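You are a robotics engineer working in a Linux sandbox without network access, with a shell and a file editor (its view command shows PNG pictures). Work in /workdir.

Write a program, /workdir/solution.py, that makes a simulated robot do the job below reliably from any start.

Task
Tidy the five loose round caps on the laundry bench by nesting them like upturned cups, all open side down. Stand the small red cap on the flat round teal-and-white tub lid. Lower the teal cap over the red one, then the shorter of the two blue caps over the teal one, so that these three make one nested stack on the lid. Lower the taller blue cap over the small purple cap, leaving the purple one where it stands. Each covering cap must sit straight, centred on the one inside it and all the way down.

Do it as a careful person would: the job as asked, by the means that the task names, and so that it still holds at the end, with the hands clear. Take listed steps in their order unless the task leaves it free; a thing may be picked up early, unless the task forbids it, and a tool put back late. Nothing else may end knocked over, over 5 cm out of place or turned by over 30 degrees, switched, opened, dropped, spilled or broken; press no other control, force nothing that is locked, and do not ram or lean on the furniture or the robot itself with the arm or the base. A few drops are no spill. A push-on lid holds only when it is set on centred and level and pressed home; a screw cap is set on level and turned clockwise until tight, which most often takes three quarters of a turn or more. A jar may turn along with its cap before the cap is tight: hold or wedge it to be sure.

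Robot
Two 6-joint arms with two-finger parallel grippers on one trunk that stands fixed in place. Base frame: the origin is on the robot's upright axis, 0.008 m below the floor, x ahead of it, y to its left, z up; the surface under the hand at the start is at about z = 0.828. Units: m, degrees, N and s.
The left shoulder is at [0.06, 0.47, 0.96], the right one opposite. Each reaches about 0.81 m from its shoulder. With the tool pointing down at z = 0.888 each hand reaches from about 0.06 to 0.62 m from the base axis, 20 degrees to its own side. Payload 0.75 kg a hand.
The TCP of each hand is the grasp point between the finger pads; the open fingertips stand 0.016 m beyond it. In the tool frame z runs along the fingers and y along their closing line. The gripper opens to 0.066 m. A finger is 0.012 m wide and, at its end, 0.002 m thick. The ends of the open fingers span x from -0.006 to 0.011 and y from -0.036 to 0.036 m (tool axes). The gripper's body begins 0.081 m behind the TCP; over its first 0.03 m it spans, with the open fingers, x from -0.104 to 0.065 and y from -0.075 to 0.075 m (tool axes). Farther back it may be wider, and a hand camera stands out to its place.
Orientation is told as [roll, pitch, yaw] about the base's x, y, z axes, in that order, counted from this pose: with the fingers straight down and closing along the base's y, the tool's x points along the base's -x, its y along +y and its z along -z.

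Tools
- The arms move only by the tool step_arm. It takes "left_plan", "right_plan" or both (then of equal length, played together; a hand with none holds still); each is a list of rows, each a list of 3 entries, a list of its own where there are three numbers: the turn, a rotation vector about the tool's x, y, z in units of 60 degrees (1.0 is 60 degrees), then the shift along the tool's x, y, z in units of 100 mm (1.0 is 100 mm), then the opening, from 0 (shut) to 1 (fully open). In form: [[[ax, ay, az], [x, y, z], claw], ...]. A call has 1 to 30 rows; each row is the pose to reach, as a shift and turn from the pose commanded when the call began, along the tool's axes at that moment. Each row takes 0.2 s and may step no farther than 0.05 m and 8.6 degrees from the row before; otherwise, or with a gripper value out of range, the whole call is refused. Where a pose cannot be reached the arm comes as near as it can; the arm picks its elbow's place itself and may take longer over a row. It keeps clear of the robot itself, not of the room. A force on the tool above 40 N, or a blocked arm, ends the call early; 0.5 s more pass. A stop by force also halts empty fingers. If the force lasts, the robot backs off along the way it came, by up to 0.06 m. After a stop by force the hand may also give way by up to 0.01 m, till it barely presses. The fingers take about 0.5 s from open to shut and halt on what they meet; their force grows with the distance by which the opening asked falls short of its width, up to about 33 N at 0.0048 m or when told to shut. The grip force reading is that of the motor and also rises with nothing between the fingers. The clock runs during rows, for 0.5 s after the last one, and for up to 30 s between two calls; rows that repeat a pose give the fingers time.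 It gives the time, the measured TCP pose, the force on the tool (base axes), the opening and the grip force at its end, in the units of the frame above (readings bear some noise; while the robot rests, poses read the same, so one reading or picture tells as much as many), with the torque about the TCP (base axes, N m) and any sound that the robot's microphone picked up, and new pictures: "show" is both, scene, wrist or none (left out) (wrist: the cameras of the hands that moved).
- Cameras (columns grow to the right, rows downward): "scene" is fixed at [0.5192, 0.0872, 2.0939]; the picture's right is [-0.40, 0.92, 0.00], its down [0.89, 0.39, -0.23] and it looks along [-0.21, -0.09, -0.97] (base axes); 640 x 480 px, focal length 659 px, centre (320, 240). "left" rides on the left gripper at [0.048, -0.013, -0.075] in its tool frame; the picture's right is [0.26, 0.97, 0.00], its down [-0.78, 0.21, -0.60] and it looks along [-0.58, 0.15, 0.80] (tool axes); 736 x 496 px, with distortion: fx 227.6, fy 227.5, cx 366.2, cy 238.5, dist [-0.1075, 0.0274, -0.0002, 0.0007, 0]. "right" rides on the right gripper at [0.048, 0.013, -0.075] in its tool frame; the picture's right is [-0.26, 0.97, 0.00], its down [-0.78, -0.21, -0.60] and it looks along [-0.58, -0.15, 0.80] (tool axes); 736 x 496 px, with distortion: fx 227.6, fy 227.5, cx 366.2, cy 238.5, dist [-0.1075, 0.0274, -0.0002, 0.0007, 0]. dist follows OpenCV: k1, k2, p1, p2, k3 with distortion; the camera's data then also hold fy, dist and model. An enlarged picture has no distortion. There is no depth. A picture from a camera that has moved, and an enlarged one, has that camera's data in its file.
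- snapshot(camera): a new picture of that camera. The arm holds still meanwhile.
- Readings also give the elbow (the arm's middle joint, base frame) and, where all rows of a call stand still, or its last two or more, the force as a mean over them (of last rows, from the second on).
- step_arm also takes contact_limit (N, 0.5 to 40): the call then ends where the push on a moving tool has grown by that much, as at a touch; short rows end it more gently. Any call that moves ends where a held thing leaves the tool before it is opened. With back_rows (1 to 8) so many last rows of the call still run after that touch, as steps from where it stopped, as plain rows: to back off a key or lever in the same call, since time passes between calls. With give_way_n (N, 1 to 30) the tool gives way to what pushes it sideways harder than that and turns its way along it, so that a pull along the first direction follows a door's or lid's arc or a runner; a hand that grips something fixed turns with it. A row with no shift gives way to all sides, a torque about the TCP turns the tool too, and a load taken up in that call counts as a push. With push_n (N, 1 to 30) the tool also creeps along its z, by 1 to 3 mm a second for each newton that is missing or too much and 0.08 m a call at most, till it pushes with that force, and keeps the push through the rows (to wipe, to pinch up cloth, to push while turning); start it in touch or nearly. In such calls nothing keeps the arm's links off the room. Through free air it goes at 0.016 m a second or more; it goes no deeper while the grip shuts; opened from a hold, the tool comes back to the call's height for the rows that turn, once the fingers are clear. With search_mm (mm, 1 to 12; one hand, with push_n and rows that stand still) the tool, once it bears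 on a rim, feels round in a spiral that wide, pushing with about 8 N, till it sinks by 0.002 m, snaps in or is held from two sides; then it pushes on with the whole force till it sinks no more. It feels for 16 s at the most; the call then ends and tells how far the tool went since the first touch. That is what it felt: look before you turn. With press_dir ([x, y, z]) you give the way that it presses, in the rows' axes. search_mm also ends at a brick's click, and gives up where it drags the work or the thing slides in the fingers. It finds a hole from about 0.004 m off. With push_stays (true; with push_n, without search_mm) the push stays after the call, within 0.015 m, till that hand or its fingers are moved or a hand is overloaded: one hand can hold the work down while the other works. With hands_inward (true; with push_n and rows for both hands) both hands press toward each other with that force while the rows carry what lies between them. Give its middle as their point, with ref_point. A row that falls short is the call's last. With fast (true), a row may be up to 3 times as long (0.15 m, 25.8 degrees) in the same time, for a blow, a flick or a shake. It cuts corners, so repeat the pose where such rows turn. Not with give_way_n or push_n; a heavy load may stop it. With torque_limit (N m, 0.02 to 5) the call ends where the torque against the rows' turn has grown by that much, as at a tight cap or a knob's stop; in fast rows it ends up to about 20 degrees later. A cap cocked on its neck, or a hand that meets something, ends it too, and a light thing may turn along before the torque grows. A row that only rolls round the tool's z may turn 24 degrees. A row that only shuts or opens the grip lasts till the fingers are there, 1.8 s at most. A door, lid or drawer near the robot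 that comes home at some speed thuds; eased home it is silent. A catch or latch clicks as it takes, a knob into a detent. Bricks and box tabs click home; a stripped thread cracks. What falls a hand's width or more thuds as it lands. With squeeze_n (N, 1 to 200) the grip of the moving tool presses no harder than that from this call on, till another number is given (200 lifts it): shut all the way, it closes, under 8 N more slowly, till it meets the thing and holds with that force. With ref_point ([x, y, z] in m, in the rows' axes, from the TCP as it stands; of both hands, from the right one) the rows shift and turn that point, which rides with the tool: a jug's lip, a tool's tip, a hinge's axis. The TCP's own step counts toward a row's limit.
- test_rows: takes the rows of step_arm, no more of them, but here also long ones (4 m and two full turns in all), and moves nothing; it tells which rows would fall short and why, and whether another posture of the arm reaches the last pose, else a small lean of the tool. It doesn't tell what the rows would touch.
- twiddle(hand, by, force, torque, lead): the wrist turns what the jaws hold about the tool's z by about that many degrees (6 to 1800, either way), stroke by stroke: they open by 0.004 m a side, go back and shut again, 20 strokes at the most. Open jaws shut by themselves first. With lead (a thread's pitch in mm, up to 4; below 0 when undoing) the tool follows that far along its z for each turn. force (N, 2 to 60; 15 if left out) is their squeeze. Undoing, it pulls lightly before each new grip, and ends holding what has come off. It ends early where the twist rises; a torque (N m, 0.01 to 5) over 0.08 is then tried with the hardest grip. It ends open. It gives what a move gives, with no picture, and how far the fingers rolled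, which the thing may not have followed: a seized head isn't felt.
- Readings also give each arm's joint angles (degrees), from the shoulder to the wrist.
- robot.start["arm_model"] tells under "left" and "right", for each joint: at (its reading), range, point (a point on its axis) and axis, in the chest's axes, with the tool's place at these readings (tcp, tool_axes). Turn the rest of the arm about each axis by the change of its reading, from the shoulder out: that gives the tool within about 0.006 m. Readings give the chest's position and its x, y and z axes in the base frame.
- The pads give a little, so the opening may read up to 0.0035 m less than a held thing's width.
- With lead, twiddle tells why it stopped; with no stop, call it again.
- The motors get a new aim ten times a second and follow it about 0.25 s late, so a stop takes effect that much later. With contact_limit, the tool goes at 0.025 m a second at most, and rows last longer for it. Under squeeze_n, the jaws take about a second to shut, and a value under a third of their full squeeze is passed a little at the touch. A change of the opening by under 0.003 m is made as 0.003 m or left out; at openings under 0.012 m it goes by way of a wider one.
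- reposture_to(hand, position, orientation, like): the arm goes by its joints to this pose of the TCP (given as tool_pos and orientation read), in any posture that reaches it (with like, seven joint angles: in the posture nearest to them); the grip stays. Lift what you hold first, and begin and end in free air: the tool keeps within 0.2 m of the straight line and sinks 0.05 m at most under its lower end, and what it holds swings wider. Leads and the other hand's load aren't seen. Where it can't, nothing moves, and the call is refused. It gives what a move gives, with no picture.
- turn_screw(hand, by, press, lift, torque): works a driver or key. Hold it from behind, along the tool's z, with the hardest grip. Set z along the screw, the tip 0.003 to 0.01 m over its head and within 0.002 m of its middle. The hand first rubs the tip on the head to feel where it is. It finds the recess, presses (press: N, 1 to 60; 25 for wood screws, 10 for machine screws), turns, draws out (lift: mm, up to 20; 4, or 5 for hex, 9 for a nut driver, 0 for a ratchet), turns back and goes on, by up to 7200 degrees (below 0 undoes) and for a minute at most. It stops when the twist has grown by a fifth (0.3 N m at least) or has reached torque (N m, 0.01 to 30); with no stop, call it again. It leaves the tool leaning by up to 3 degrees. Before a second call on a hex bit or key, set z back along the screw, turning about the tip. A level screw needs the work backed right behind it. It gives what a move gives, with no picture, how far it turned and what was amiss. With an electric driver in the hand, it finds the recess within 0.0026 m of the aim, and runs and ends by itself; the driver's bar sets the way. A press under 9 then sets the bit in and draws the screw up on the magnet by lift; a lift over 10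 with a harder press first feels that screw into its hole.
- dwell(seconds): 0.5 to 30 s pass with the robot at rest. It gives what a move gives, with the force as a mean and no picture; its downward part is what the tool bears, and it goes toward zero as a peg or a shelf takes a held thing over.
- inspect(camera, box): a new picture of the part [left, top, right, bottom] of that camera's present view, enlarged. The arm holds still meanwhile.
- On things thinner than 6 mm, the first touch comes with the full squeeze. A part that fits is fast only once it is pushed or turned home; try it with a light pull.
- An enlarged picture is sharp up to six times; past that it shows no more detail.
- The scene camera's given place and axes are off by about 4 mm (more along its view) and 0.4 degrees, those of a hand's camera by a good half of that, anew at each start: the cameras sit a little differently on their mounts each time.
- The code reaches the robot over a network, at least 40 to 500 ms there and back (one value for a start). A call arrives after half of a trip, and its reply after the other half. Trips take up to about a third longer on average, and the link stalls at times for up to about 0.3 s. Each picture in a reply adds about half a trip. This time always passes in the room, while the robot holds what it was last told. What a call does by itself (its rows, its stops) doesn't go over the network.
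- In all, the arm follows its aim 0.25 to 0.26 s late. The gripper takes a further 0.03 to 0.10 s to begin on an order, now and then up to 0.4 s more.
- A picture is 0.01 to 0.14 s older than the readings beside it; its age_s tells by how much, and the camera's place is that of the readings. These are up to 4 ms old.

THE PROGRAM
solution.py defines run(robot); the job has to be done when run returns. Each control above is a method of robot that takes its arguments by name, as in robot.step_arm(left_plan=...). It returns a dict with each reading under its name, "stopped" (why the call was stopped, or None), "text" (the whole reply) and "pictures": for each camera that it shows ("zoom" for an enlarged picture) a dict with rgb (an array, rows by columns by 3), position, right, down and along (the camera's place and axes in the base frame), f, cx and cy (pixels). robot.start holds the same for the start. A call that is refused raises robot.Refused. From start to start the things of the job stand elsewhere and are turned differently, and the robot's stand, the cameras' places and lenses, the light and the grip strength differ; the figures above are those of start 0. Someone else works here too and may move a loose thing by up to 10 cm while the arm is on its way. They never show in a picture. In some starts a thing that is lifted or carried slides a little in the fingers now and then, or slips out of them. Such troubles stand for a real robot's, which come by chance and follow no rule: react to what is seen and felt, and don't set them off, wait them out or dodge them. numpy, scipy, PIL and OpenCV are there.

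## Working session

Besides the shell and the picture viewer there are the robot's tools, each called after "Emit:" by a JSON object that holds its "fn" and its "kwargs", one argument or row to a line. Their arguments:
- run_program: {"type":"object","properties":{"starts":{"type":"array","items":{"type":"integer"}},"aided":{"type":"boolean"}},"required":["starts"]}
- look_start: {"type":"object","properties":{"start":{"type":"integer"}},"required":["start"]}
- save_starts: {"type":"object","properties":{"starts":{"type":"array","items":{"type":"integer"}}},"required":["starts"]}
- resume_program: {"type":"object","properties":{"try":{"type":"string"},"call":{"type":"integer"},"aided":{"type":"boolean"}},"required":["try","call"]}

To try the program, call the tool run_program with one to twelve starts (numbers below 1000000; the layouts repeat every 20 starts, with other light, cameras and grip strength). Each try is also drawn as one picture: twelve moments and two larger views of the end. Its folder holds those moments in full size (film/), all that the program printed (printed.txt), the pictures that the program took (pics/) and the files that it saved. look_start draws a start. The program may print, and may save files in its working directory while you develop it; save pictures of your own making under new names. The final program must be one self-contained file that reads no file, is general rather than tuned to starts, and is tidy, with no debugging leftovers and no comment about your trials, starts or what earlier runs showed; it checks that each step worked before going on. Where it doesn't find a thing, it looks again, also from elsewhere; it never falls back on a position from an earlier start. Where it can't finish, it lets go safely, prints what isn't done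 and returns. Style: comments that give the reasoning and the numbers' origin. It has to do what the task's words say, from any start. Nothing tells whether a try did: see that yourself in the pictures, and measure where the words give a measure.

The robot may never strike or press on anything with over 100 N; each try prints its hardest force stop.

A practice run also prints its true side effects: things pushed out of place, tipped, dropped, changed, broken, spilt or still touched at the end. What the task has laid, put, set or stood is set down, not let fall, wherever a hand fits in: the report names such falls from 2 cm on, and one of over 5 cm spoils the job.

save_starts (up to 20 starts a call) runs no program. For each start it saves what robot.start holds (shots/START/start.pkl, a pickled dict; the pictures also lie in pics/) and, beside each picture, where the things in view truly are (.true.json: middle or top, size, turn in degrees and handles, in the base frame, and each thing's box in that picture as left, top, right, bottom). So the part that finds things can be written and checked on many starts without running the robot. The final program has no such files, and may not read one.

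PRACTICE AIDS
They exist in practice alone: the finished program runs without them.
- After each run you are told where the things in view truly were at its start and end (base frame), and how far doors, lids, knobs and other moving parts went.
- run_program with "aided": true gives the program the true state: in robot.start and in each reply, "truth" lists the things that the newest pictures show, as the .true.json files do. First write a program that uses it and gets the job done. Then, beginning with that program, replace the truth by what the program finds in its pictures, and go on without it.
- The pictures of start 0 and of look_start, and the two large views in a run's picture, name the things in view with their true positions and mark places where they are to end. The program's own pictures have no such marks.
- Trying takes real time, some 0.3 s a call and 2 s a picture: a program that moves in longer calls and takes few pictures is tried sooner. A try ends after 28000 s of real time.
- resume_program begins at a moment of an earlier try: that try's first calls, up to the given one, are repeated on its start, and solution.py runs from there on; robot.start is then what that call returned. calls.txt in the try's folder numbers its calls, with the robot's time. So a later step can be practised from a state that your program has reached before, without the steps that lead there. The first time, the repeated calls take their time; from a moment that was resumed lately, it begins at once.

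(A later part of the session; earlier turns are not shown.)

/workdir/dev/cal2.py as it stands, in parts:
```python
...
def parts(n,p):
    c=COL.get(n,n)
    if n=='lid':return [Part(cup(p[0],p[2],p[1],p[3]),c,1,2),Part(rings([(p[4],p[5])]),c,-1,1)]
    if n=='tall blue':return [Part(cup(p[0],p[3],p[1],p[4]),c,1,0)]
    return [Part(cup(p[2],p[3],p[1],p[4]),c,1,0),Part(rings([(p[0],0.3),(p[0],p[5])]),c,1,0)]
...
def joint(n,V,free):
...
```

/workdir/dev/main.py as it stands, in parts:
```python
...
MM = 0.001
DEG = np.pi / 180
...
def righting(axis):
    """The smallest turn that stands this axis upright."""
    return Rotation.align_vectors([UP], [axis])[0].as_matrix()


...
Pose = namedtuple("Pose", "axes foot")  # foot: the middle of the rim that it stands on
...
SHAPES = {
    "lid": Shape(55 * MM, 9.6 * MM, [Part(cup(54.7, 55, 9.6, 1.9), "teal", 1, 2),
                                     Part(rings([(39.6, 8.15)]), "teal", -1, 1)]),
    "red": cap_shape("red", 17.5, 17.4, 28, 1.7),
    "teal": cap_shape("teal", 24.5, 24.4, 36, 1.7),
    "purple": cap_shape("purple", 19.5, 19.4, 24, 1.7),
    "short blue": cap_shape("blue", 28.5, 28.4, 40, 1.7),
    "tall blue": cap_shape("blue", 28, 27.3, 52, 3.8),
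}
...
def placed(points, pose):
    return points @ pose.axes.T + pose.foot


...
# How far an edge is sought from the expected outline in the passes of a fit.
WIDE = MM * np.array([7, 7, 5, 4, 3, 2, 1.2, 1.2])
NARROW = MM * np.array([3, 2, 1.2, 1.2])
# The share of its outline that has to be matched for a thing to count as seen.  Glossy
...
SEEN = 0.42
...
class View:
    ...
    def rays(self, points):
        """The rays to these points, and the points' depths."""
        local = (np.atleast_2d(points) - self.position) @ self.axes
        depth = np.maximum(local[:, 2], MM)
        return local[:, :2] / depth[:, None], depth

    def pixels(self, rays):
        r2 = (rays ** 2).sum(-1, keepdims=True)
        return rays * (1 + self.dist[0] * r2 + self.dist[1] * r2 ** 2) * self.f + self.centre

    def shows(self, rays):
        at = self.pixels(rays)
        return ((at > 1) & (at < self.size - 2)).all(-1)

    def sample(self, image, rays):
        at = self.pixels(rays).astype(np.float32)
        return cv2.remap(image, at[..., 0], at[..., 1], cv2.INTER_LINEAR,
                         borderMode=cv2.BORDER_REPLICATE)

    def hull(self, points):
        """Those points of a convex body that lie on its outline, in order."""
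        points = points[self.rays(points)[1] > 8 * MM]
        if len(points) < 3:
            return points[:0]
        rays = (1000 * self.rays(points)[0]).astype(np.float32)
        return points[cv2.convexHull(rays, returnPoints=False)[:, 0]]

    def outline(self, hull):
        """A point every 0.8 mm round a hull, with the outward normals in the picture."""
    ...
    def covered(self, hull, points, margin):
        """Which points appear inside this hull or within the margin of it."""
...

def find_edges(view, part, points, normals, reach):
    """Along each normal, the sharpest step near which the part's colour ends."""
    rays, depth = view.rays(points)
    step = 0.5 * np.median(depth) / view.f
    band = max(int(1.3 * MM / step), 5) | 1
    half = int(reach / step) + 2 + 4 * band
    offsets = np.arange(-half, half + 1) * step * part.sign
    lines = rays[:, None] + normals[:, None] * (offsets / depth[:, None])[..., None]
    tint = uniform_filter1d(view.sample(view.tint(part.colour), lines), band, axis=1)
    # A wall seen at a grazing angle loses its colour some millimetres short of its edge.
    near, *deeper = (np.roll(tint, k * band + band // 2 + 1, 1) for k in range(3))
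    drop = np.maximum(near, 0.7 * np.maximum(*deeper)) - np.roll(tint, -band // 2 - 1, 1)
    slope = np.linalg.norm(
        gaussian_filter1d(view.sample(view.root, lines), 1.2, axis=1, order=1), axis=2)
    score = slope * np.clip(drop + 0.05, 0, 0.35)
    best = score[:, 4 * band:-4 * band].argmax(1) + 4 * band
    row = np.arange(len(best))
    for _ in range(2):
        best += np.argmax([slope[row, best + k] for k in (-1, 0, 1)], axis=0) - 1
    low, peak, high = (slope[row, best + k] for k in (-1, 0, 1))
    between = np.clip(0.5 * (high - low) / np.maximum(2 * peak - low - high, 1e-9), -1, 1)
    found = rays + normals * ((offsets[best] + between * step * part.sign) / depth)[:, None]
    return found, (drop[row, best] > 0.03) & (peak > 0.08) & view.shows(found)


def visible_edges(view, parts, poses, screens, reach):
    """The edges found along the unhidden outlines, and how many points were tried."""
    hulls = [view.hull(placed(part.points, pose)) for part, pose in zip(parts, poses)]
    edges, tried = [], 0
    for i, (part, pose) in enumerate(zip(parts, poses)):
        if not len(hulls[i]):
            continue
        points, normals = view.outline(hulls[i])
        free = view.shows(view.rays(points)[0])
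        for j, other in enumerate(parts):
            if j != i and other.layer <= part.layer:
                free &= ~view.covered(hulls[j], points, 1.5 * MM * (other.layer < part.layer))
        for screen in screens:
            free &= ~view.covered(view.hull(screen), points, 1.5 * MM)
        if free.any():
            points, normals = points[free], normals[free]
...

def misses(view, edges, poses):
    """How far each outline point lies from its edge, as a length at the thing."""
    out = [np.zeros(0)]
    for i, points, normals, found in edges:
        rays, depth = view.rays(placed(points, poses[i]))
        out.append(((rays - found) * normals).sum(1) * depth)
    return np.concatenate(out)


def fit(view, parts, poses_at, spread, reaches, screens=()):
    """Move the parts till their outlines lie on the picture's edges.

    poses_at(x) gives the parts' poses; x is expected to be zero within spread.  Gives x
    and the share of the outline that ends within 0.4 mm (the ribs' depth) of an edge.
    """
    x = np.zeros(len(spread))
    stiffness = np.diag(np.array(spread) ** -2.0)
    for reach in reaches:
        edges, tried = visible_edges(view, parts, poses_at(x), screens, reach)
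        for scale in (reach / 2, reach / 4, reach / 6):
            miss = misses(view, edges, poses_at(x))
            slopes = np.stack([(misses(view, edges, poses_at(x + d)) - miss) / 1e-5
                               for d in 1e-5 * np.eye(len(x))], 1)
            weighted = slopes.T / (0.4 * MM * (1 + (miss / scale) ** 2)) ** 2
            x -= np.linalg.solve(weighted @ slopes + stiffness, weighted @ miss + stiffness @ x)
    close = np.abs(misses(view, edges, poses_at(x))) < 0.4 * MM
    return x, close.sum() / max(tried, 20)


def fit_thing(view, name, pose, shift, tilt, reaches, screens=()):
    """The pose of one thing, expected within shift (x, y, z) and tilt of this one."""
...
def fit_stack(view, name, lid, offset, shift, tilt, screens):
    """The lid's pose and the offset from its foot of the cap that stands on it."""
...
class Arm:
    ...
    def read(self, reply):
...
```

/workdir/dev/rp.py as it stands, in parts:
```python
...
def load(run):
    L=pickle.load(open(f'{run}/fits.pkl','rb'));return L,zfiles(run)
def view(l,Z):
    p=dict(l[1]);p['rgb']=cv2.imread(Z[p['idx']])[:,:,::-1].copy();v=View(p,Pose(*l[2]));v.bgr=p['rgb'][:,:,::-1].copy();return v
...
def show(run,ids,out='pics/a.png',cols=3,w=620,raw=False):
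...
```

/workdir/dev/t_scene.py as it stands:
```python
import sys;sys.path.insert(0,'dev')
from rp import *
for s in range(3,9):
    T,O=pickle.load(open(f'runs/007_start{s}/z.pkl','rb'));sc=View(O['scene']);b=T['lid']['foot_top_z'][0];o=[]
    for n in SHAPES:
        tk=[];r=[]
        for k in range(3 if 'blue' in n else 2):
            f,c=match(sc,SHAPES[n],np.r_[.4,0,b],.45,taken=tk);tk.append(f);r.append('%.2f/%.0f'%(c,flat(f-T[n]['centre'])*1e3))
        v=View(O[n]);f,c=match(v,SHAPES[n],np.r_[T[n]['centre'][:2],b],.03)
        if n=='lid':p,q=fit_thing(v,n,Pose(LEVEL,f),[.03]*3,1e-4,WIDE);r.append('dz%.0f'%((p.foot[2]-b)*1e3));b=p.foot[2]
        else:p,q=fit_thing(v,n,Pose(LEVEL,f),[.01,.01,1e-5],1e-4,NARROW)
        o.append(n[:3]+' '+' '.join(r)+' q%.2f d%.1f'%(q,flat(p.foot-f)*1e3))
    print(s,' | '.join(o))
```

```bash
cd /workdir; awk '/PLAN tall/{f=1} f' runs/008_start3/dbg.txt | grep -v -e "tilt \[ *-\?0\. *-\?0\.\] q" | cut -c1-220 | head -75
```

```text
PLAN tall blue ('right', 35)
     fit 132 thing tall blue z59 d [-0.1  1.6 -0.1] tilt [ 0.5 -0.9] q 0.58 
     fit 133 thing tall blue z59 d [-2.5  5.  -0.1] tilt [ 0.4 -1. ] q 0.59 
  watch c176 t307 tall blue shift [-17.5  26.6   3.8] bend [-0.9  2.7  0.5] pinch [  2.4  -1.  105.3] [ 312. -153.  837.] 0
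     fit 134 thing tall blue z60 d [ 1.4  2.9 -1.1] tilt [ 0.5 -1.3] q 0.72 
     fit 135 thing tall blue z60 d [-2.7  1.  -1.1] tilt [ 0.5 -1.3] q 0.72 
  watch c179 t313 tall blue shift [-19.4  25.7   2.7] bend [ 0.1  3.2 -0.3] pinch [ 2.8  1.8 76.8] [ 312. -153.  837.] 0
     fit 136 thing tall blue z61 d [-2.1  0.1 -0.9] tilt [-0.   0.1] q 0.74 
  watch c181 t316 tall blue shift [-21.5  25.9   1.9] bend [ 0.1  3.2 -0.2] pinch [ 2.4  0.5 67. ] [ 312. -153.  837.] 0
     fit 137 thing tall blue z62 d [-2.7 -0.6 -1.7] tilt [0.  0.1] q 0.57 
  watch c183 t319 tall blue shift [-24.2  25.4   0.2] bend [-0.   3.1 -0.2] pinch [ 3.   1.  48.8] [ 312. -153.  837.] 0
  watch c185 t322 tall blue shift [-25.7  24.8  -0.9] bend [-0.   3.1 -0.2] pinch [ 1.5  1.1 36.9] [ 312. -153.  837.] 0
  GRIP c186 (0.0,) 0.0546 [ 60.1   8.1 134.8 -89.7  10.6 103.7]
     fit 139 thing tall blue z64 d [-0.5  0.7 -0.3] tilt [ 0.7 -1.1] q 0.58 
     fit 140 thing tall blue z64 d [-0.5  0.7 -0.3] tilt [ 0.6 -1.2] q 0.57 
     fit 141 thing purple z64 d [-3.6  4.1  2.3] tilt [0.1 0.5] q 0.91 
     fit 142 thing purple z64 d [7.2 0.1 2.3] tilt [0.1 0.5] q 0.91 
  watch c196 t343 purple shift [-18.3  25.6   1.4] bend [-0.2  2.6 -0. ] err [-6.9  0.2 31.5] hold [23.9 -0.  35.3] [-32.6  -1.1] op 54.6 [292. -32. 867.] 2 [298. -32. 823.] 0
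     fit 143 thing tall blue z65 d [-1.5 -1.3  0.2] tilt [0.9 1.2] q 0.51 
     fit 144 thing tall blue z65 d [-0.5 -1.   0.3] tilt [-3.4  1. ] q 0.49 
  watch c200 t349 purple shift [-18.1  25.5   1.5] bend [-0.2  2.6 -0. ] err [-1.6 -1.  28.5] hold [25.3  0.3 34. ] [-33.6  -1.1] op 54.2 [297. -32. 864.] 3 [298. -32. 823.] 0
     fit 146 thing tall blue z66 d [0.5 0.2 0.5] tilt [-1.7 -2.3] q 0.52 
     fit 147 thing tall blue z66 d [1.1 0.4 0.1] tilt [-4.9 -0.5] q 0.51 
  watch c206 t359 purple shift [-19.3  25.4   1.5] bend [-0.2  2.6 -0. ] err [ 2.7  0.2 28.2] hold [24.7  0.1 33.9] [-31.3  -1.2] op 54.2 [300. -32. 863.] 2 [298. -32. 823.] 0
     fit 149 thing tall blue z67 d [-0.2 -0.1 -0.5] tilt [1.2 1.6] q 0.51 
     fit 150 thing tall blue z67 d [ 0.6  0.1 -0.5] tilt [-2.5  1.8] q 0.50 
  watch c208 t361 purple shift [-17.   25.1   1.8] bend [-0.2  2.6 -0. ] err [-2.9  0.4 26.6] hold [25.2  0.2 34.2] [-32.9  -0.9] op 54.2 [296. -30. 862.] 5 [298. -32. 823.] 0
     fit 152 thing tall blue z68 d [-0.1 -0.   0. ] tilt [0.1 0.2] q 0.52 
     fit 153 thing tall blue z68 d [0.8 0.3 0.1] tilt [-4.3  0.2] q 0.49 
  watch c211 t365 purple shift [-18.4  25.2   1.7] bend [-0.2  2.6 -0. ] err [ 2.1 -0.1 27.8] hold [25.2  0.2 34.1] [-33.   -0.9] op 54.2 [300. -32. 863.] 3 [298. -32. 823.] 0
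     fit 155 thing tall blue z69 d [ 0.1  0.1 -0. ] tilt [-0.4 -0.6] q 0.52 
     fit 156 thing tall blue z69 d [0.8 0.3 0.1] tilt [-4.1 -0. ] q 0.50 
  watch c217 t374 purple shift [-18.6  25.1   1.8] bend [-0.2  2.6 -0. ] err [ 1.   0.4 28.6] hold [25.1  0.2 34.2] [-32.6  -1. ] op 54.2 [299. -31. 864.] 2 [298. -32. 823.] 0
     fit 158 thing tall blue z70 d [-0.1 -0.1 -0. ] tilt [0.  0.3] q 0.51 
     fit 159 thing tall blue z70 d [0.6 0.1 0.1] tilt [-3.7  0.6] q 0.50 
  watch c220 t379 purple shift [-18.8  25.4   1.9] bend [-0.2  2.6  0. ] err [ 0.6 -0.5 28. ] hold [25.2  0.2 34.1] [-33.   -0.9] op 54.2 [299. -32. 864.] 3 [298. -32. 823.] 0
     fit 161 thing tall blue z71 d [-0.3 -0.   0. ] tilt [0.7 0.3] q 0.49 
     fit 162 thing tall blue z71 d [0.7 0.2 0.1] tilt [-3.3  0.2] q 0.46 
  watch c222 t382 purple shift [-19.6  25.6   1.8] bend [-0.3  2.6  0. ] err [ 0.4 -0.  16.8] hold [25.4  0.4 34. ] [-33.5  -1.1] op 54.2 [299. -32. 853.] 3 [298. -32. 823.] 0
     fit 164 thing tall blue z72 d [-0.7 -0.3 -0. ] tilt [1.7 1.7] q 0.51 
     fit 165 thing tall blue z72 d [1.  0.4 0. ] tilt [-4.3 -0.4] q 0.44 
  watch c226 t388 purple shift [-19.6  25.6   1.8] bend [-0.3  2.6  0. ] err [-0.2 -0.6  6.7] hold [25.9  0.8 33.6] [-35.6  -1.4] op 54.2 [300. -32. 843.] 2 [298. -32. 823.] 0
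     fit 167 thing tall blue z73 d [-0.3 -0.2 -0. ] tilt [0.7 0.5] q 0.46 
     fit 168 thing tall blue z73 d [2.3 0.9 0.2] tilt [-7.6 -2.9] q 0.39 
  watch c229 t392 purple shift [-19.6  25.6   1.8] bend [-0.3  2.6  0. ] err [ 0.4 -0.5  3.2] hold [26.2  0.9 33.5] [-36.2  -1.5] op 54.2 [303. -32. 841.] 2 [299. -33. 823.] 0
     fit 170 thing tall blue z74 d [-0.1 -0.2 -0. ] tilt [0.5 0.2] q 0.44 
     fit 171 thing tall blue z74 d [2.9 1.1 1.5] tilt [-12.6  -5.4] q 0.37 
  watch c231 t395 purple shift [-19.6  25.6   1.8] bend [-0.3  2.6  0. ] err [-0.6 -0.6  0.1] hold [26.4  0.8 33.3] [-36.5  -1.4] op 54.2 [303. -32. 839.] 3 [299. -33. 823.] 0
  GRIP c232 (1.0,) 0.0659 [ 68.4  21.3 114.2 -70.   12.9  81.6]
SURVEY c242 li[409.4, 59.3, 811.0] sh[410.5, 59.2, 820.6] ta[309.7, -44.7, 811.0] off [('red', 1.3), ('teal', 0.5), ('short blue', 0.4), ('tall blue', 5.7)]
PLAN tall blue ('right', 35)
     fit 180 thing tall blue z80 d [-0.8  0.1  2.3] tilt [-1.2 -0.9] q 0.48 
     fit 181 thing tall blue z80 d [ 3.2 -1.   2.3] tilt [-1.  -0.8] q 0.49 
  watch c245 t424 tall blue shift [-18.1  23.3   4.1] bend [-0.5  3.8  0.2] pinch [-1.1  3.4 96.9] [303. -32. 837.] 0
     fit 182 thing tall blue z81 d [0.3 1.1 0. ] tilt [ 0.5 -0. ] q 0.62 
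     fit 183 thing tall blue z81 d [-2.1  0.6  0. ] tilt [ 0.5 -0. ] q 0.61 
  watch c247 t427 tall blue shift [-19.5  23.9   4.1] bend [-0.2  3.5 -0.1] pinch [ 1.4 -0.9 75.8] [303. -32. 837.] 0
     fit 184 thing tall blue z82 d [-1.1  0.1 -0.2] tilt [-0.1  0.1] q 0.70 
  watch c249 t430 tall blue shift [-20.7  24.2   3.9] bend [-0.3  3.4  0. ] pinch [ 0.9 -0.9 64.4] [303. -32. 837.] 0
     fit 185 thing tall blue z83 d [-0.5  0.6 -0.2] tilt [-0.1  0.1] q 0.60 
  watch c254 t439 tall blue shift [-21.3  24.8   3.7] bend [-0.4  3.4  0.1] pinch [ 0.9 -1.3 46.9] [303. -32. 837.] 0
     fit 186 thing tall blue z84 d [-1.2  0.4 -0.6] tilt [-0.   0.1] q 0.51 
  watch c256 t442 tall blue shift [-22.5  25.3   3.1] bend [-0.5  3.4  0.1] pinch [ 1.7 -0.4 36.3] [303. -32. 837.] 0
  GRIP c257 (0.0,) 0.0542 [ 67.4  21.4 112.  -47.1  14.   58.8]
     fit 187 thing tall blue z85 d [-0.1  0.5 -0.7] tilt [-0.5 -2.1] q 0.59 
     fit 188 thing tall blue z85 d [-0.1  0.5 -0.7] tilt [-0.5 -2. ] q 0.59 
     fit 189 thing purple z85 d [13.4 11.4  1.5] tilt [0.  0.2] q 0.86 
     fit 190 thing purple z85 d [ 3.6 -2.   1.4] tilt [-0.   0.2] q 0.88 
  watch c260 t449 purple shift [-18.9  23.6   4.6] bend [-0.6  3.2  0.2] err [-3.   1.4 33.2] hold [21.3  0.  35.3] [-31.3  -1. ] op 54.2 [295. -33. 872.] 0 [299. -33. 823.] 0
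     fit 191 thing tall blue z86 d [0.1 0.  0.5] tilt [-0.9 -1.1] q 0.54 
     fit 192 thing tall blue z86 d [0.1 0.  0.5] tilt [-0.9 -1.1] q 0.54 
  watch c264 t455 purple shift [-17.8  23.8   4.7] bend [-0.6  3.2  0.2] err [-0.5  0.2 28.3] hold [20.9 -0.  34.9] [-30.1  -1. ] op 54.2 [298. -33. 866.] 2 [299. -33. 823.] 0
     fit 194 thing tall blue z87 d [-0.4 -0.2 -0.2] tilt [1.3 1.8] q 0.48 
     fit 195 thing tall blue z87 d [ 1.   0.3 -0.3] tilt [-4.6  1.1] q 0.45 
  watch c267 t460 purple shift [-17.6  24.    4.8] bend [-0.6  3.2  0.2] err [-1.  -0.6 16.9] hold [21.4  0.2 34.9] [-31.7  -1.1] op 54.2 [298. -33. 856.] 4 [299. -33. 823.] 0
```

```bash
cd /workdir && python - <<'E'
import sys;sys.path.insert(0,'dev')
from rp import *
show('runs/008_start3',[134,137,139,164,170,186],'pics/a.png')
show('runs/008_start3',[134,137,139,164,170,186],'pics/b.png',raw=True)
cv2.imwrite('pics/a.png',np.vstack([cv2.imread('pics/a.png'),cv2.imread('pics/b.png')]))
E
```

```text
(no output)
```

View /workdir/pics/a.png

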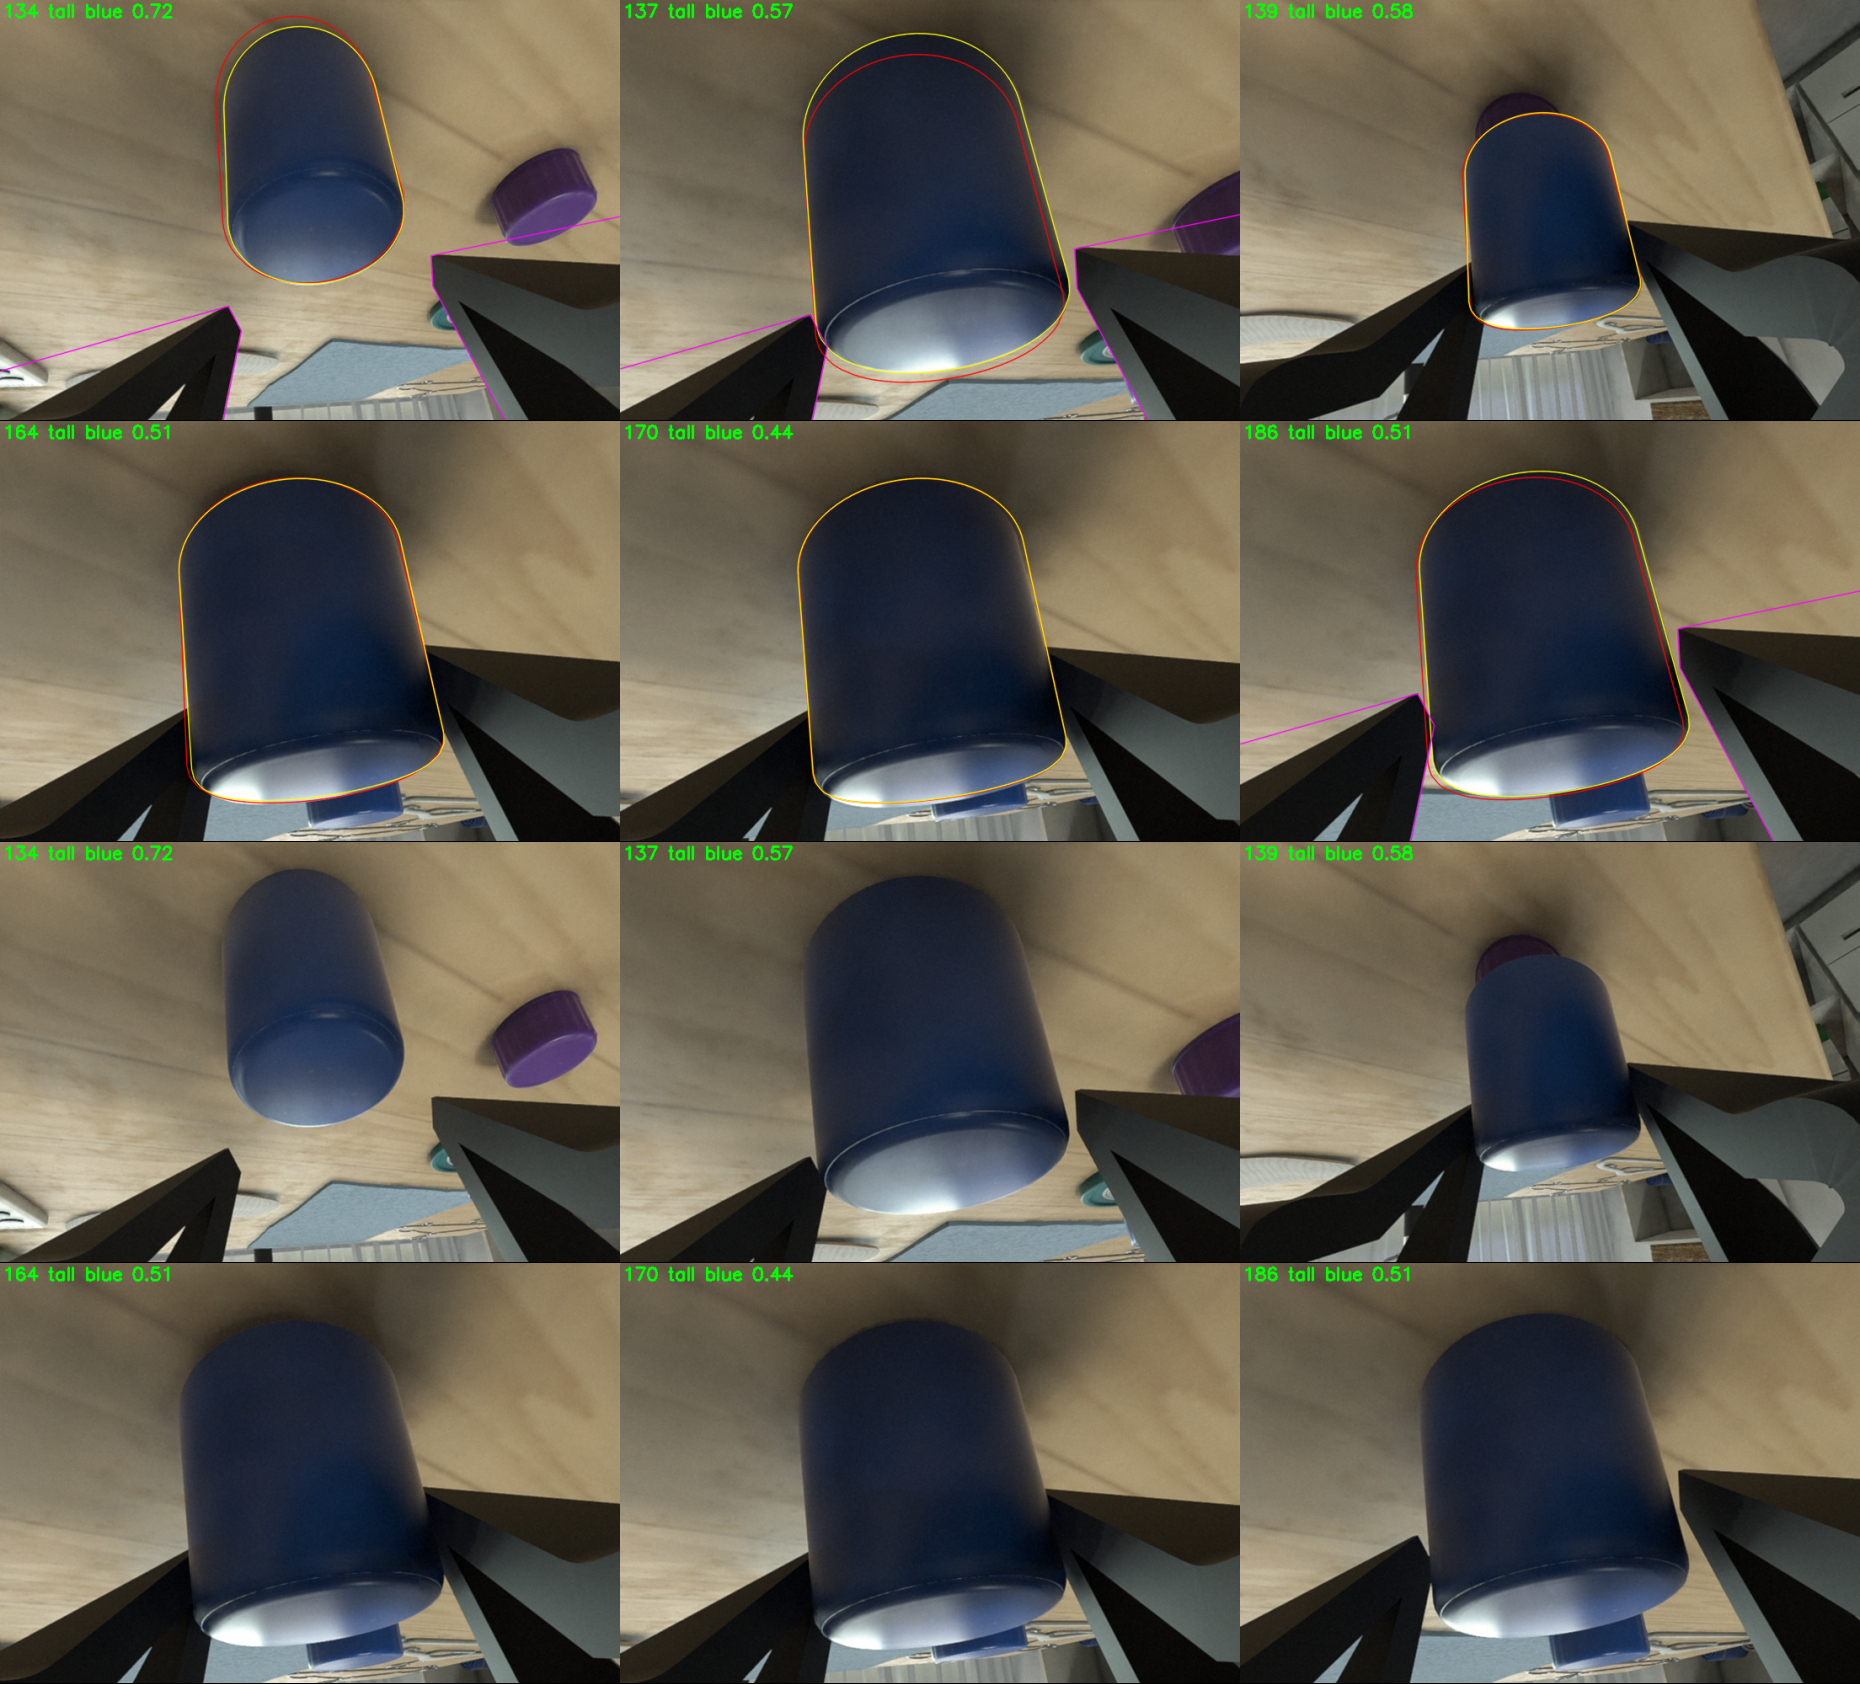

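```bash
cd /workdir && cat >> dev/rp.py <<'E'
def edgeim(v,name,pose,sc,reach,gain=1.0):
    im=np.uint8(np.clip((v.bgr/255.)**0.65*255*gain,0,255));ps=SHAPES[name].parts
    E,t=visible_edges(v,ps,[pose]*len(ps),sc,reach);m=misses(v,E,[pose]*len(ps));k=0
    for p in ps:
        h=v.hull(placed(p.points,pose));o=v.outline(h)[0]
        for x in v.pixels(v.rays(o[::3])[0]):cv2.circle(im,tuple(np.int32(x*16)),8,(255,255,255),-1,cv2.LINE_AA,4)
    for i,pts,nr,fd in E:
        for x in v.pixels(fd):
            cv2.circle(im,tuple(np.int32(x*16)),20,(0,255,0) if abs(m[k])<.4*MM else (0,0,255),-1,cv2.LINE_AA,4);k+=1
    return im
E
python - <<'E'
import sys;sys.path.insert(0,'dev')
from rp import *
L,Z=load('runs/008_start3');ims=[]
for i,r in ((134,2),(137,2),(164,2),(170,3)):
    l=L[i];v=view(l,Z);im=edgeim(v,l[3][0],Pose(*l[4][0]),l[3][5] if len(l[3])>5 else [],r*MM)[:,170:570];ims.append(cv2.resize(im,None,fx=1.25,fy=1.25))
cv2.imwrite('pics/a.png',np.hstack(ims))
l=L[164];v=view(l,Z)
print(v.bgr[200,208:240:2].T);print(v.bgr[200,450:496:2].T)
E
```

```text
[[ 84  84  86  78  70  65  63  61  62  58  55  53  54  52  51  51]
 [ 98  98  95  80  69  59  57  52  52  48  44  42  42  39  38  38]
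 [104 103  99  85  72  62  57  51  50  45  43  39  38  34  35  33]]
[[ 57  54  53  53  54  54  58  54  57  57  58  58  64  62  69  69  76  89 103 103  99 103 101]
 [ 43  42  41  42  43  45  50  49  52  52  56  57  62  65  72  75  86 109 130 134 130 135 133]
 [ 40  39  39  40  41  45  49  48  53  51  56  61  67  68  77  84  96 121 148 151 147 149 150]]
```

View /workdir/pics/a.png

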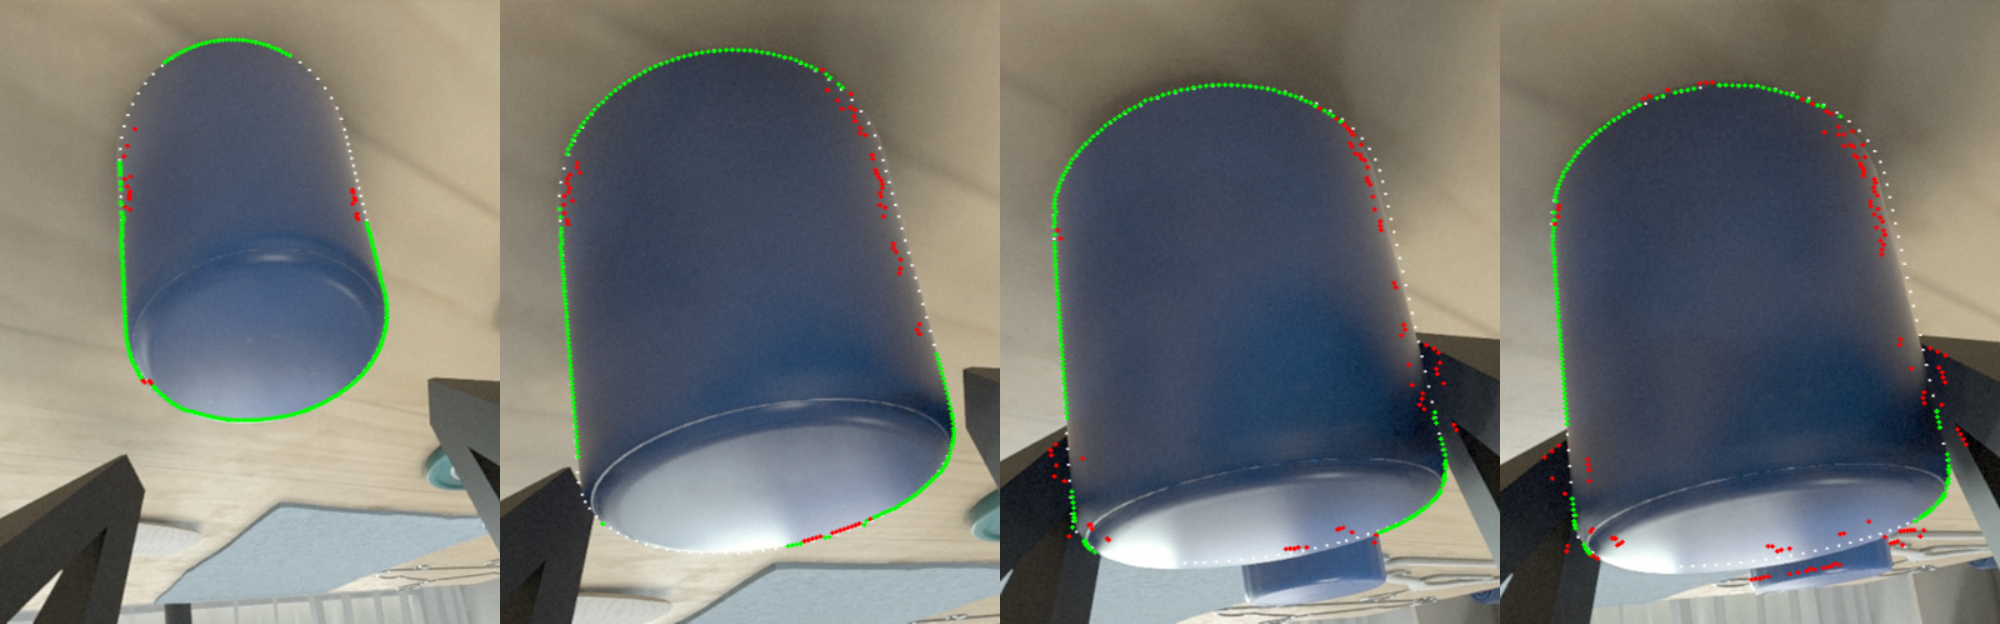

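```bash
cd /workdir && cat > dev/ed.py <<'E'
class Ed:
    def __init__(s,f='/workdir/dev/main.py'): s.f=f;s.s=open(f).read()
    def between(s,a,b,new):
        i=s.s.index(a);j=s.s.index(b,i) if b else len(s.s);s.s=s.s[:i]+new+s.s[j:]
    def rep(s,a,b):
        assert s.s.count(a)==1,(s.s.count(a),a);s.s=s.s.replace(a,b)
    def save(s): open(s.f,'w').write(s.s)
E
python - <<'E'
import sys;sys.path.insert(0,'dev')
from ed import Ed
e=Ed()
e.between('def find_edges(','def misses(','''def find_edges(view, part, points, normals, reach):
    """Along each normal, the sharpest step near which the part's colour ends.

    Gives the rays to these steps, whether they stand out, and whether colour ends there.
    """
    rays, depth = view.rays(points)
    step = 0.5 * np.median(depth) / view.f
    band = max(int(1.3 * MM / step), 5) | 1
    half = int(reach / step) + 2 + 4 * band
    offsets = np.arange(-half, half + 1) * step * part.sign
    lines = rays[:, None] + normals[:, None] * (offsets / depth[:, None])[..., None]
    tint = uniform_filter1d(view.sample(view.tint(part.colour), lines), band, axis=1)
    # At a grazing angle the plastic is a mirror and loses its colour short of its edge.
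    # So colour finds the edge from afar, but close by, sharpness counts for more.
    close_by = reach < 2.5 * MM
    near, *deeper = (np.roll(tint, k * band + band // 2 + 1, 1) for k in range(3))
    drop = np.maximum(near, 0.7 * np.maximum(*deeper)) - np.roll(tint, -band // 2 - 1, 1)
    slope = np.linalg.norm(
        gaussian_filter1d(view.sample(view.root, lines), 1.2, axis=1, order=1), axis=2)
    score = slope * (np.clip(drop + 0.05, 0, 0.35) + 0.3 * close_by)
    best = score[:, 4 * band:-4 * band].argmax(1) + 4 * band
    row = np.arange(len(best))
    for _ in range(2):
        best += np.argmax([slope[row, best + k] for k in (-1, 0, 1)], axis=0) - 1
    low, peak, high = (slope[row, best + k] for k in (-1, 0, 1))
    between = np.clip(0.5 * (high - low) / np.maximum(2 * peak - low - high, 1e-9), -1, 1)
    found = rays + normals * ((offsets[best] + between * step * part.sign) / depth)[:, None]
    tinted = drop[row, best] > 0.03
    good = peak > np.where(tinted, 0.08, 0.14 if close_by else np.inf)  # grain makes 0.03
    return found, good & view.shows(found), tinted


def visible_edges(view, parts, poses, screens, reach):
    """The edges along the unhidden outlines, and for each point tried whether it is tinted."""
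    hulls = [view.hull(placed(part.points, pose)) for part, pose in zip(parts, poses)]
    edges, tried = [], []
    for i, (part, pose) in enumerate(zip(parts, poses)):
        if not len(hulls[i]):
            continue
        points, normals = view.outline(hulls[i])
        free = view.shows(view.rays(points)[0])
        for j, other in enumerate(parts):
            if j != i and other.layer <= part.layer:
                free &= ~view.covered(hulls[j], points, 1.5 * MM * (other.layer < part.layer))
        for screen in screens:
            free &= ~view.covered(view.hull(screen), points, 1.5 * MM)
        if free.any():
            points, normals = points[free], normals[free]
            found, good, tinted = find_edges(view, part, points, normals, reach)
            edges.append((i, (points[good] - pose.foot) @ pose.axes, normals[good], found[good]))
            tried.extend(tinted)
    return edges, tried


''')
e.rep('''    return x, close.sum() / max(tried, 20)''','''    return x, min(close.sum(), 2.5 * sum(tried)) / max(len(tried), 20)''')
e.rep('''    and the share of the outline that ends within 0.4 mm (the ribs' depth) of an edge.
''','''    and the share of the outline that ends within 0.4 mm (the ribs' depth) of an edge.
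    Any pattern has edges, so the share counts only as far as two fifths of it are tinted.
''')
e.rep("WIDE = MM * np.array([7, 7, 5, 4, 3, 2, 1.2, 1.2])\nNARROW = MM * np.array([3, 2, 1.2, 1.2])","WIDE = MM * np.array([7, 7, 5, 4, 3, 2.4, 2, 1.2, 1.2])\nNARROW = MM * np.array([2.4, 2.4, 2, 1.2, 1.2])")
e.save()
E
python dev/t_scene.py | sed 's/[0-9.]*\/[0-9]* //g'
cat > dev/cal5.py <<'E'
import sys;sys.path.insert(0,'dev')
from rp import *
import cal2
for n in sys.argv[1:]:
  for free in ([3,4],[1,3,4]) if n=='tall blue' else ([2,3,4],):
    V=[]
    for run in ('runs/008_start3','runs/008_start6'):
        L,Z=load(run);seen=set()
        for l in L:
            if l[0]=='thing' and l[3][0]==n and l[6]=='watch' and l[4][1]>.55 and l[1]['idx'] not in seen and len(seen)<5:
                seen.add(l[1]['idx']);V.append([view(l,Z),Pose(*l[4][0]),l[3][5]])
    cal2.joint(n,V,free);print([(w[1].axes[:2,2]/DEG).round(1).tolist() for w in V])
E
python dev/cal5.py "tall blue" red teal "short blue"
```

```text
3 lid dz0 q0.88 d0.4 | red q0.61 d0.8 | tea q0.78 d0.1 | pur q0.77 d0.6 | sho q0.88 d0.3 | tal q0.86 d1.3
4 lid dz-13 q0.72 d2.7 | red q0.79 d0.6 | tea q0.74 d0.6 | pur q0.66 d0.4 | sho q0.65 d0.2 | tal q0.86 d0.4
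5 lid dz-8 q0.94 d0.8 | red q0.67 d0.8 | tea q0.82 d0.9 | pur q0.66 d0.9 | sho q0.82 d0.2 | tal q0.72 d1.3
6 lid dz-4 q0.92 d0.8 | red q0.84 d0.5 | tea q0.86 d0.8 | pur q0.86 d0.7 | sho q0.84 d0.5 | tal q0.90 d0.6
7 lid dz-1 q0.85 d0.5 | red q0.86 d0.9 | tea q0.89 d0.8 | pur q0.89 d0.8 | sho q0.94 d0.8 | tal q0.89 d0.4
8 lid dz-4 q0.85 d0.9 | red q0.80 d0.5 | tea q0.88 d0.6 | pur q0.62 d0.4 | sho q0.92 d0.9 | tal q0.79 d1.6
tall blue [3, 4] [28.   52.   28.   27.28  4.1   1.  ] mad 0.082 0.256
[[0.6, -0.9], [0.5, -1.1], [-0.2, 0.2], [0.8, 0.9], [0.6, 0.8], [-0.9, -0.2], [-0.8, -0.2], [-0.7, -0.4], [-0.8, -0.5], [0.5, 0.2]]
tall blue [1, 3, 4] [28.   51.62 28.   27.26  3.5   1.  ] mad 0.074 0.251
[[0.6, -0.9], [0.6, -1.0], [-0.0, 0.2], [0.7, 0.9], [0.5, 0.6], [-0.9, -0.2], [-0.7, -0.1], [-0.6, -0.3], [-0.6, -0.5], [0.1, -0.0]]
red [2, 3, 4] [17.5  28.   18.14 17.41  1.3   1.5 ] mad 0.066 0.231
[[-1.1, 1.1], [-0.1, -1.0], [-0.9, -0.8], [0.9, -1.9], [-0.2, -1.5], [0.1, 1.0], [-2.9, 1.0], [-3.1, 0.3], [-1.4, -0.6], [-2.0, -0.8]]
teal [2, 3, 4] [24.5  36.   24.56 24.15  2.49  1.5 ] mad 0.078 0.232
[[1.8, -0.1], [0.6, 0.3], [0.2, -0.1], [-1.0, -0.8], [1.0, -0.6], [1.4, 0.3], [-0.4, -0.5], [-0.5, -0.3], [-1.0, -0.4], [0.4, -0.4]]
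short blue [2, 3, 4] [28.5  40.   27.86 28.19  2.4   1.5 ] mad 0.071 0.245
[[-3.2, 1.0], [-0.6, -1.8], [-0.5, -0.6], [0.2, 0.0], [0.2, 0.2], [-1.0, 2.5], [0.1, 0.1], [0.3, 0.5], [0.4, 0.5], [0.1, 0.1]]
```

```bash
cd /workdir && python - <<'E'
import sys;sys.path.insert(0,'dev')
from rp import *
L,Z=load('runs/008_start6');ims=[]
for n in ('red','teal','short blue'):
    l=[l for l in L if l[0]=='thing' and l[3][0]==n and l[6]=='watch'][-2]
    v=view(l,Z);p,q=fit_thing(v,n,Pose(*l[4][0]),[.005]*3,.03,NARROW,l[3][5]);im=np.uint8(np.clip((v.bgr/255.)**0.6*255,0,255))
    im=cv2.resize(im,None,fx=2,fy=2,interpolation=cv2.INTER_CUBIC)
    o=v.outline(v.hull(placed(SHAPES[n].parts[0].points,p)))[0];X=v.pixels(v.rays(o[::2])[0])*2+.5
    for x in X:cv2.circle(im,tuple(np.int32(x*16)),12,(255,255,255),-1,cv2.LINE_AA,4)
    a=np.maximum(X.min(0).astype(int)-20,0);b=X.max(0).astype(int)+20;im=im[a[1]:b[1],a[0]:b[0]];ims.append(cv2.resize(im,(660,700),interpolation=cv2.INTER_AREA));print(q,p.axes[:2,2]/DEG)
cv2.imwrite('pics/a.png',np.hstack(ims))
E
```

```text
0.9509803921568627 [ 0.12 -0.31]
0.8351254480286738 [-0.95 -0.32]
0.8614864864864865 [-0.17 -0.21]
```

View /workdir/pics/a.png

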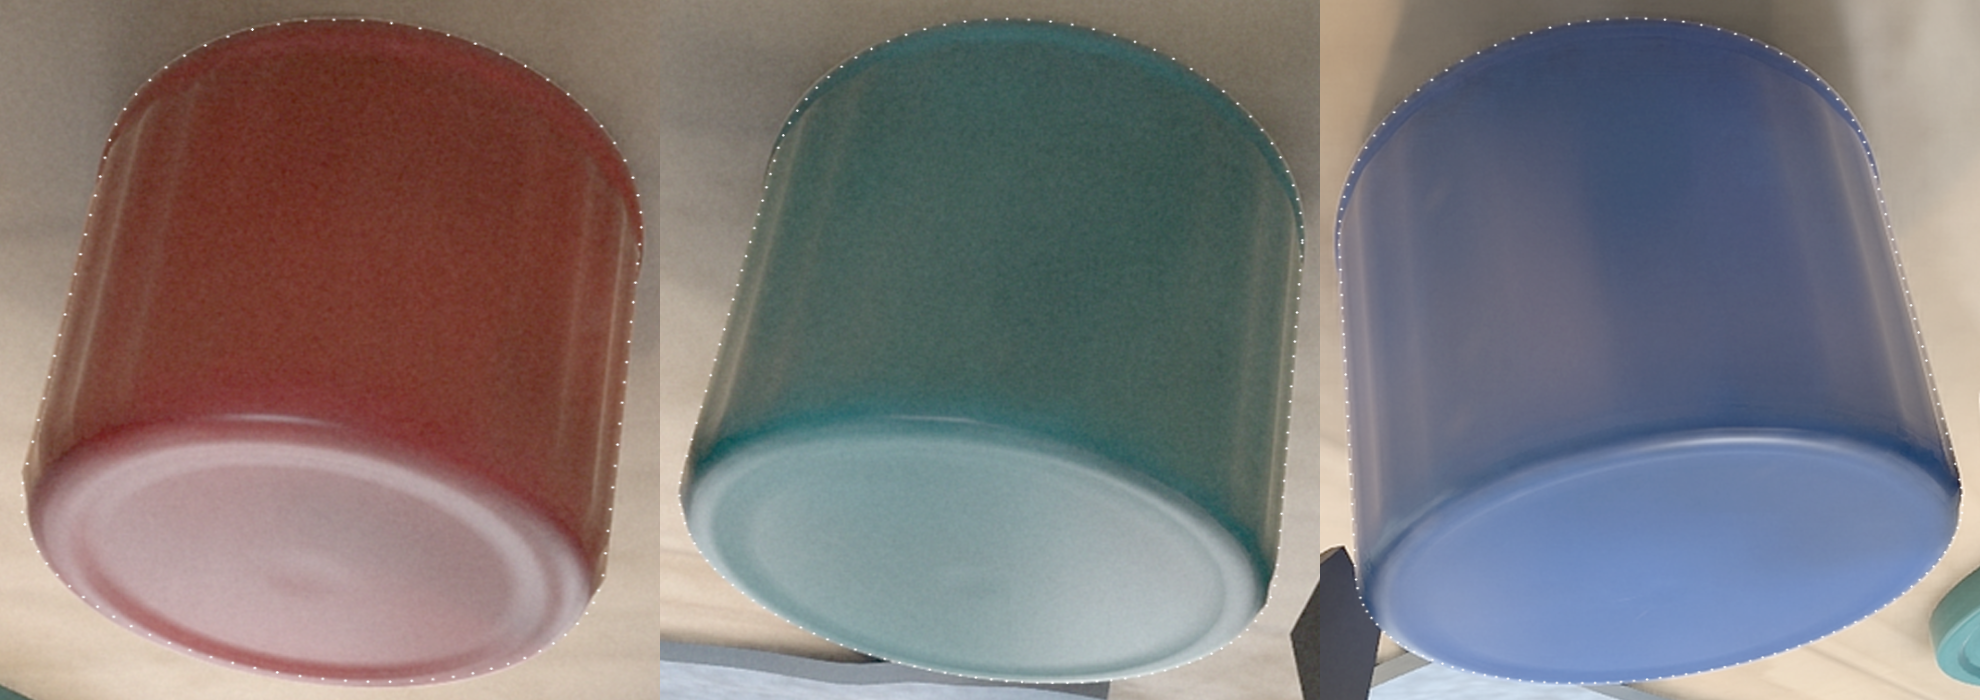

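```bash
cd /workdir && sed -i 's/cap_shape("blue", 28, 27.3, 52, 3.8)/cap_shape("blue", 28, 27.3, 52, 4.1)/' dev/main.py && cat > dev/bench.py <<'E'
import sys;sys.path.insert(0,'dev')
from rp import *
from collections import defaultdict
for run in sorted(sum([glob.glob('runs/'+a+'*') for a in sys.argv[1:]],[])):
    L,Z=load(run);G=defaultdict(list);R=defaultdict(list)
    for l in L:G[l[1]['idx']].append(l)
    for idx,g in G.items():
        H=[l for l in g if l[6]=='watch_held'];B=[l for l in g if l[6]=='watch']
        if not H or not B:continue
        v=view(H[0],Z);a,qa=max((fit_thing(v,l[3][0],Pose(*l[3][1]),*l[3][2:]) for l in H),key=lambda r:r[1]);cap=H[0][3][0];T=H[0][5]
        l=B[-1];base=l[3][0]
        if l[0]=='stack':b,o,qb=fit_stack(v,base,Pose(*l[3][1]),*l[3][2:]);bf=placed(o,b)
        else:b,qb=max((fit_thing(v,l[3][0],Pose(*l[3][1]),*l[3][2:]) for l in B),key=lambda r:r[1]);bf=b.foot
        if qb<SEEN:continue
        d=(a.foot-bf)@righting(b.axes[:,2]).T;e=d-(np.array(T[cap]['centre'])-T[base]['centre'])*[1,1,0]
        t=a.axes[:,2]-b.axes[:,2];e=e+t*SHAPES[cap].height/2
        u=(a.foot-v.position)*[1,1,0];u/=np.linalg.norm(u)
        R[cap].append([e@u*1e3,np.cross(u,e)[2]*1e3,t@u/DEG,np.cross(u,t)[2]/DEG,T[cap]['tilt'],qa,qb])
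    for c,o in R.items():print(run[5:],'%-10s'%c,len(o),'along,side,tilt,tilt,true,q,q',np.mean(o,0),'sd',np.std(o,0)[:4],'minq',np.min(o,0)[5:])
E
python dev/bench.py 008
```

```text
008_start3 red        5 along,side,tilt,tilt,true,q,q [-0.89 -0.18  0.55  0.08  1.    0.86  0.83] sd [0.24 0.25 0.45 0.31] minq [0.82 0.8 ]
008_start3 teal       6 along,side,tilt,tilt,true,q,q [-0.12  0.54  0.24  0.08  0.5   0.82  0.87] sd [0.39 0.23 0.21 0.27] minq [0.78 0.83]
008_start3 short blue 8 along,side,tilt,tilt,true,q,q [-0.15  0.5   0.21  0.21  0.5   0.82  0.87] sd [0.21 0.39 0.37 0.4 ] minq [0.78 0.82]
008_start3 tall blue  35 along,side,tilt,tilt,true,q,q [ 0.29  0.45 -0.34  0.78  2.26  0.76  0.9 ] sd [0.69 0.66 1.25 1.14] minq [0.67 0.5 ]
008_start6 red        3 along,side,tilt,tilt,true,q,q [-0.4  -0.02  0.37  0.32  1.33  0.78  0.89] sd [0.46 0.17 0.91 0.93] minq [0.72 0.87]
008_start6 teal       6 along,side,tilt,tilt,true,q,q [-0.74  0.01  0.15  0.05  0.83  0.81  0.88] sd [0.24 0.28 0.24 0.37] minq [0.76 0.82]
008_start6 short blue 7 along,side,tilt,tilt,true,q,q [ 0.01 -0.33 -0.08 -0.32  1.14  0.79  0.92] sd [0.34 0.28 0.98 0.75] minq [0.73 0.88]
008_start6 tall blue  3 along,side,tilt,tilt,true,q,q [ 1.32  0.15 -0.89 -0.14  2.33  0.72  0.92] sd [0.3  0.12 2.11 0.31] minq [0.67 0.8 ]
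```

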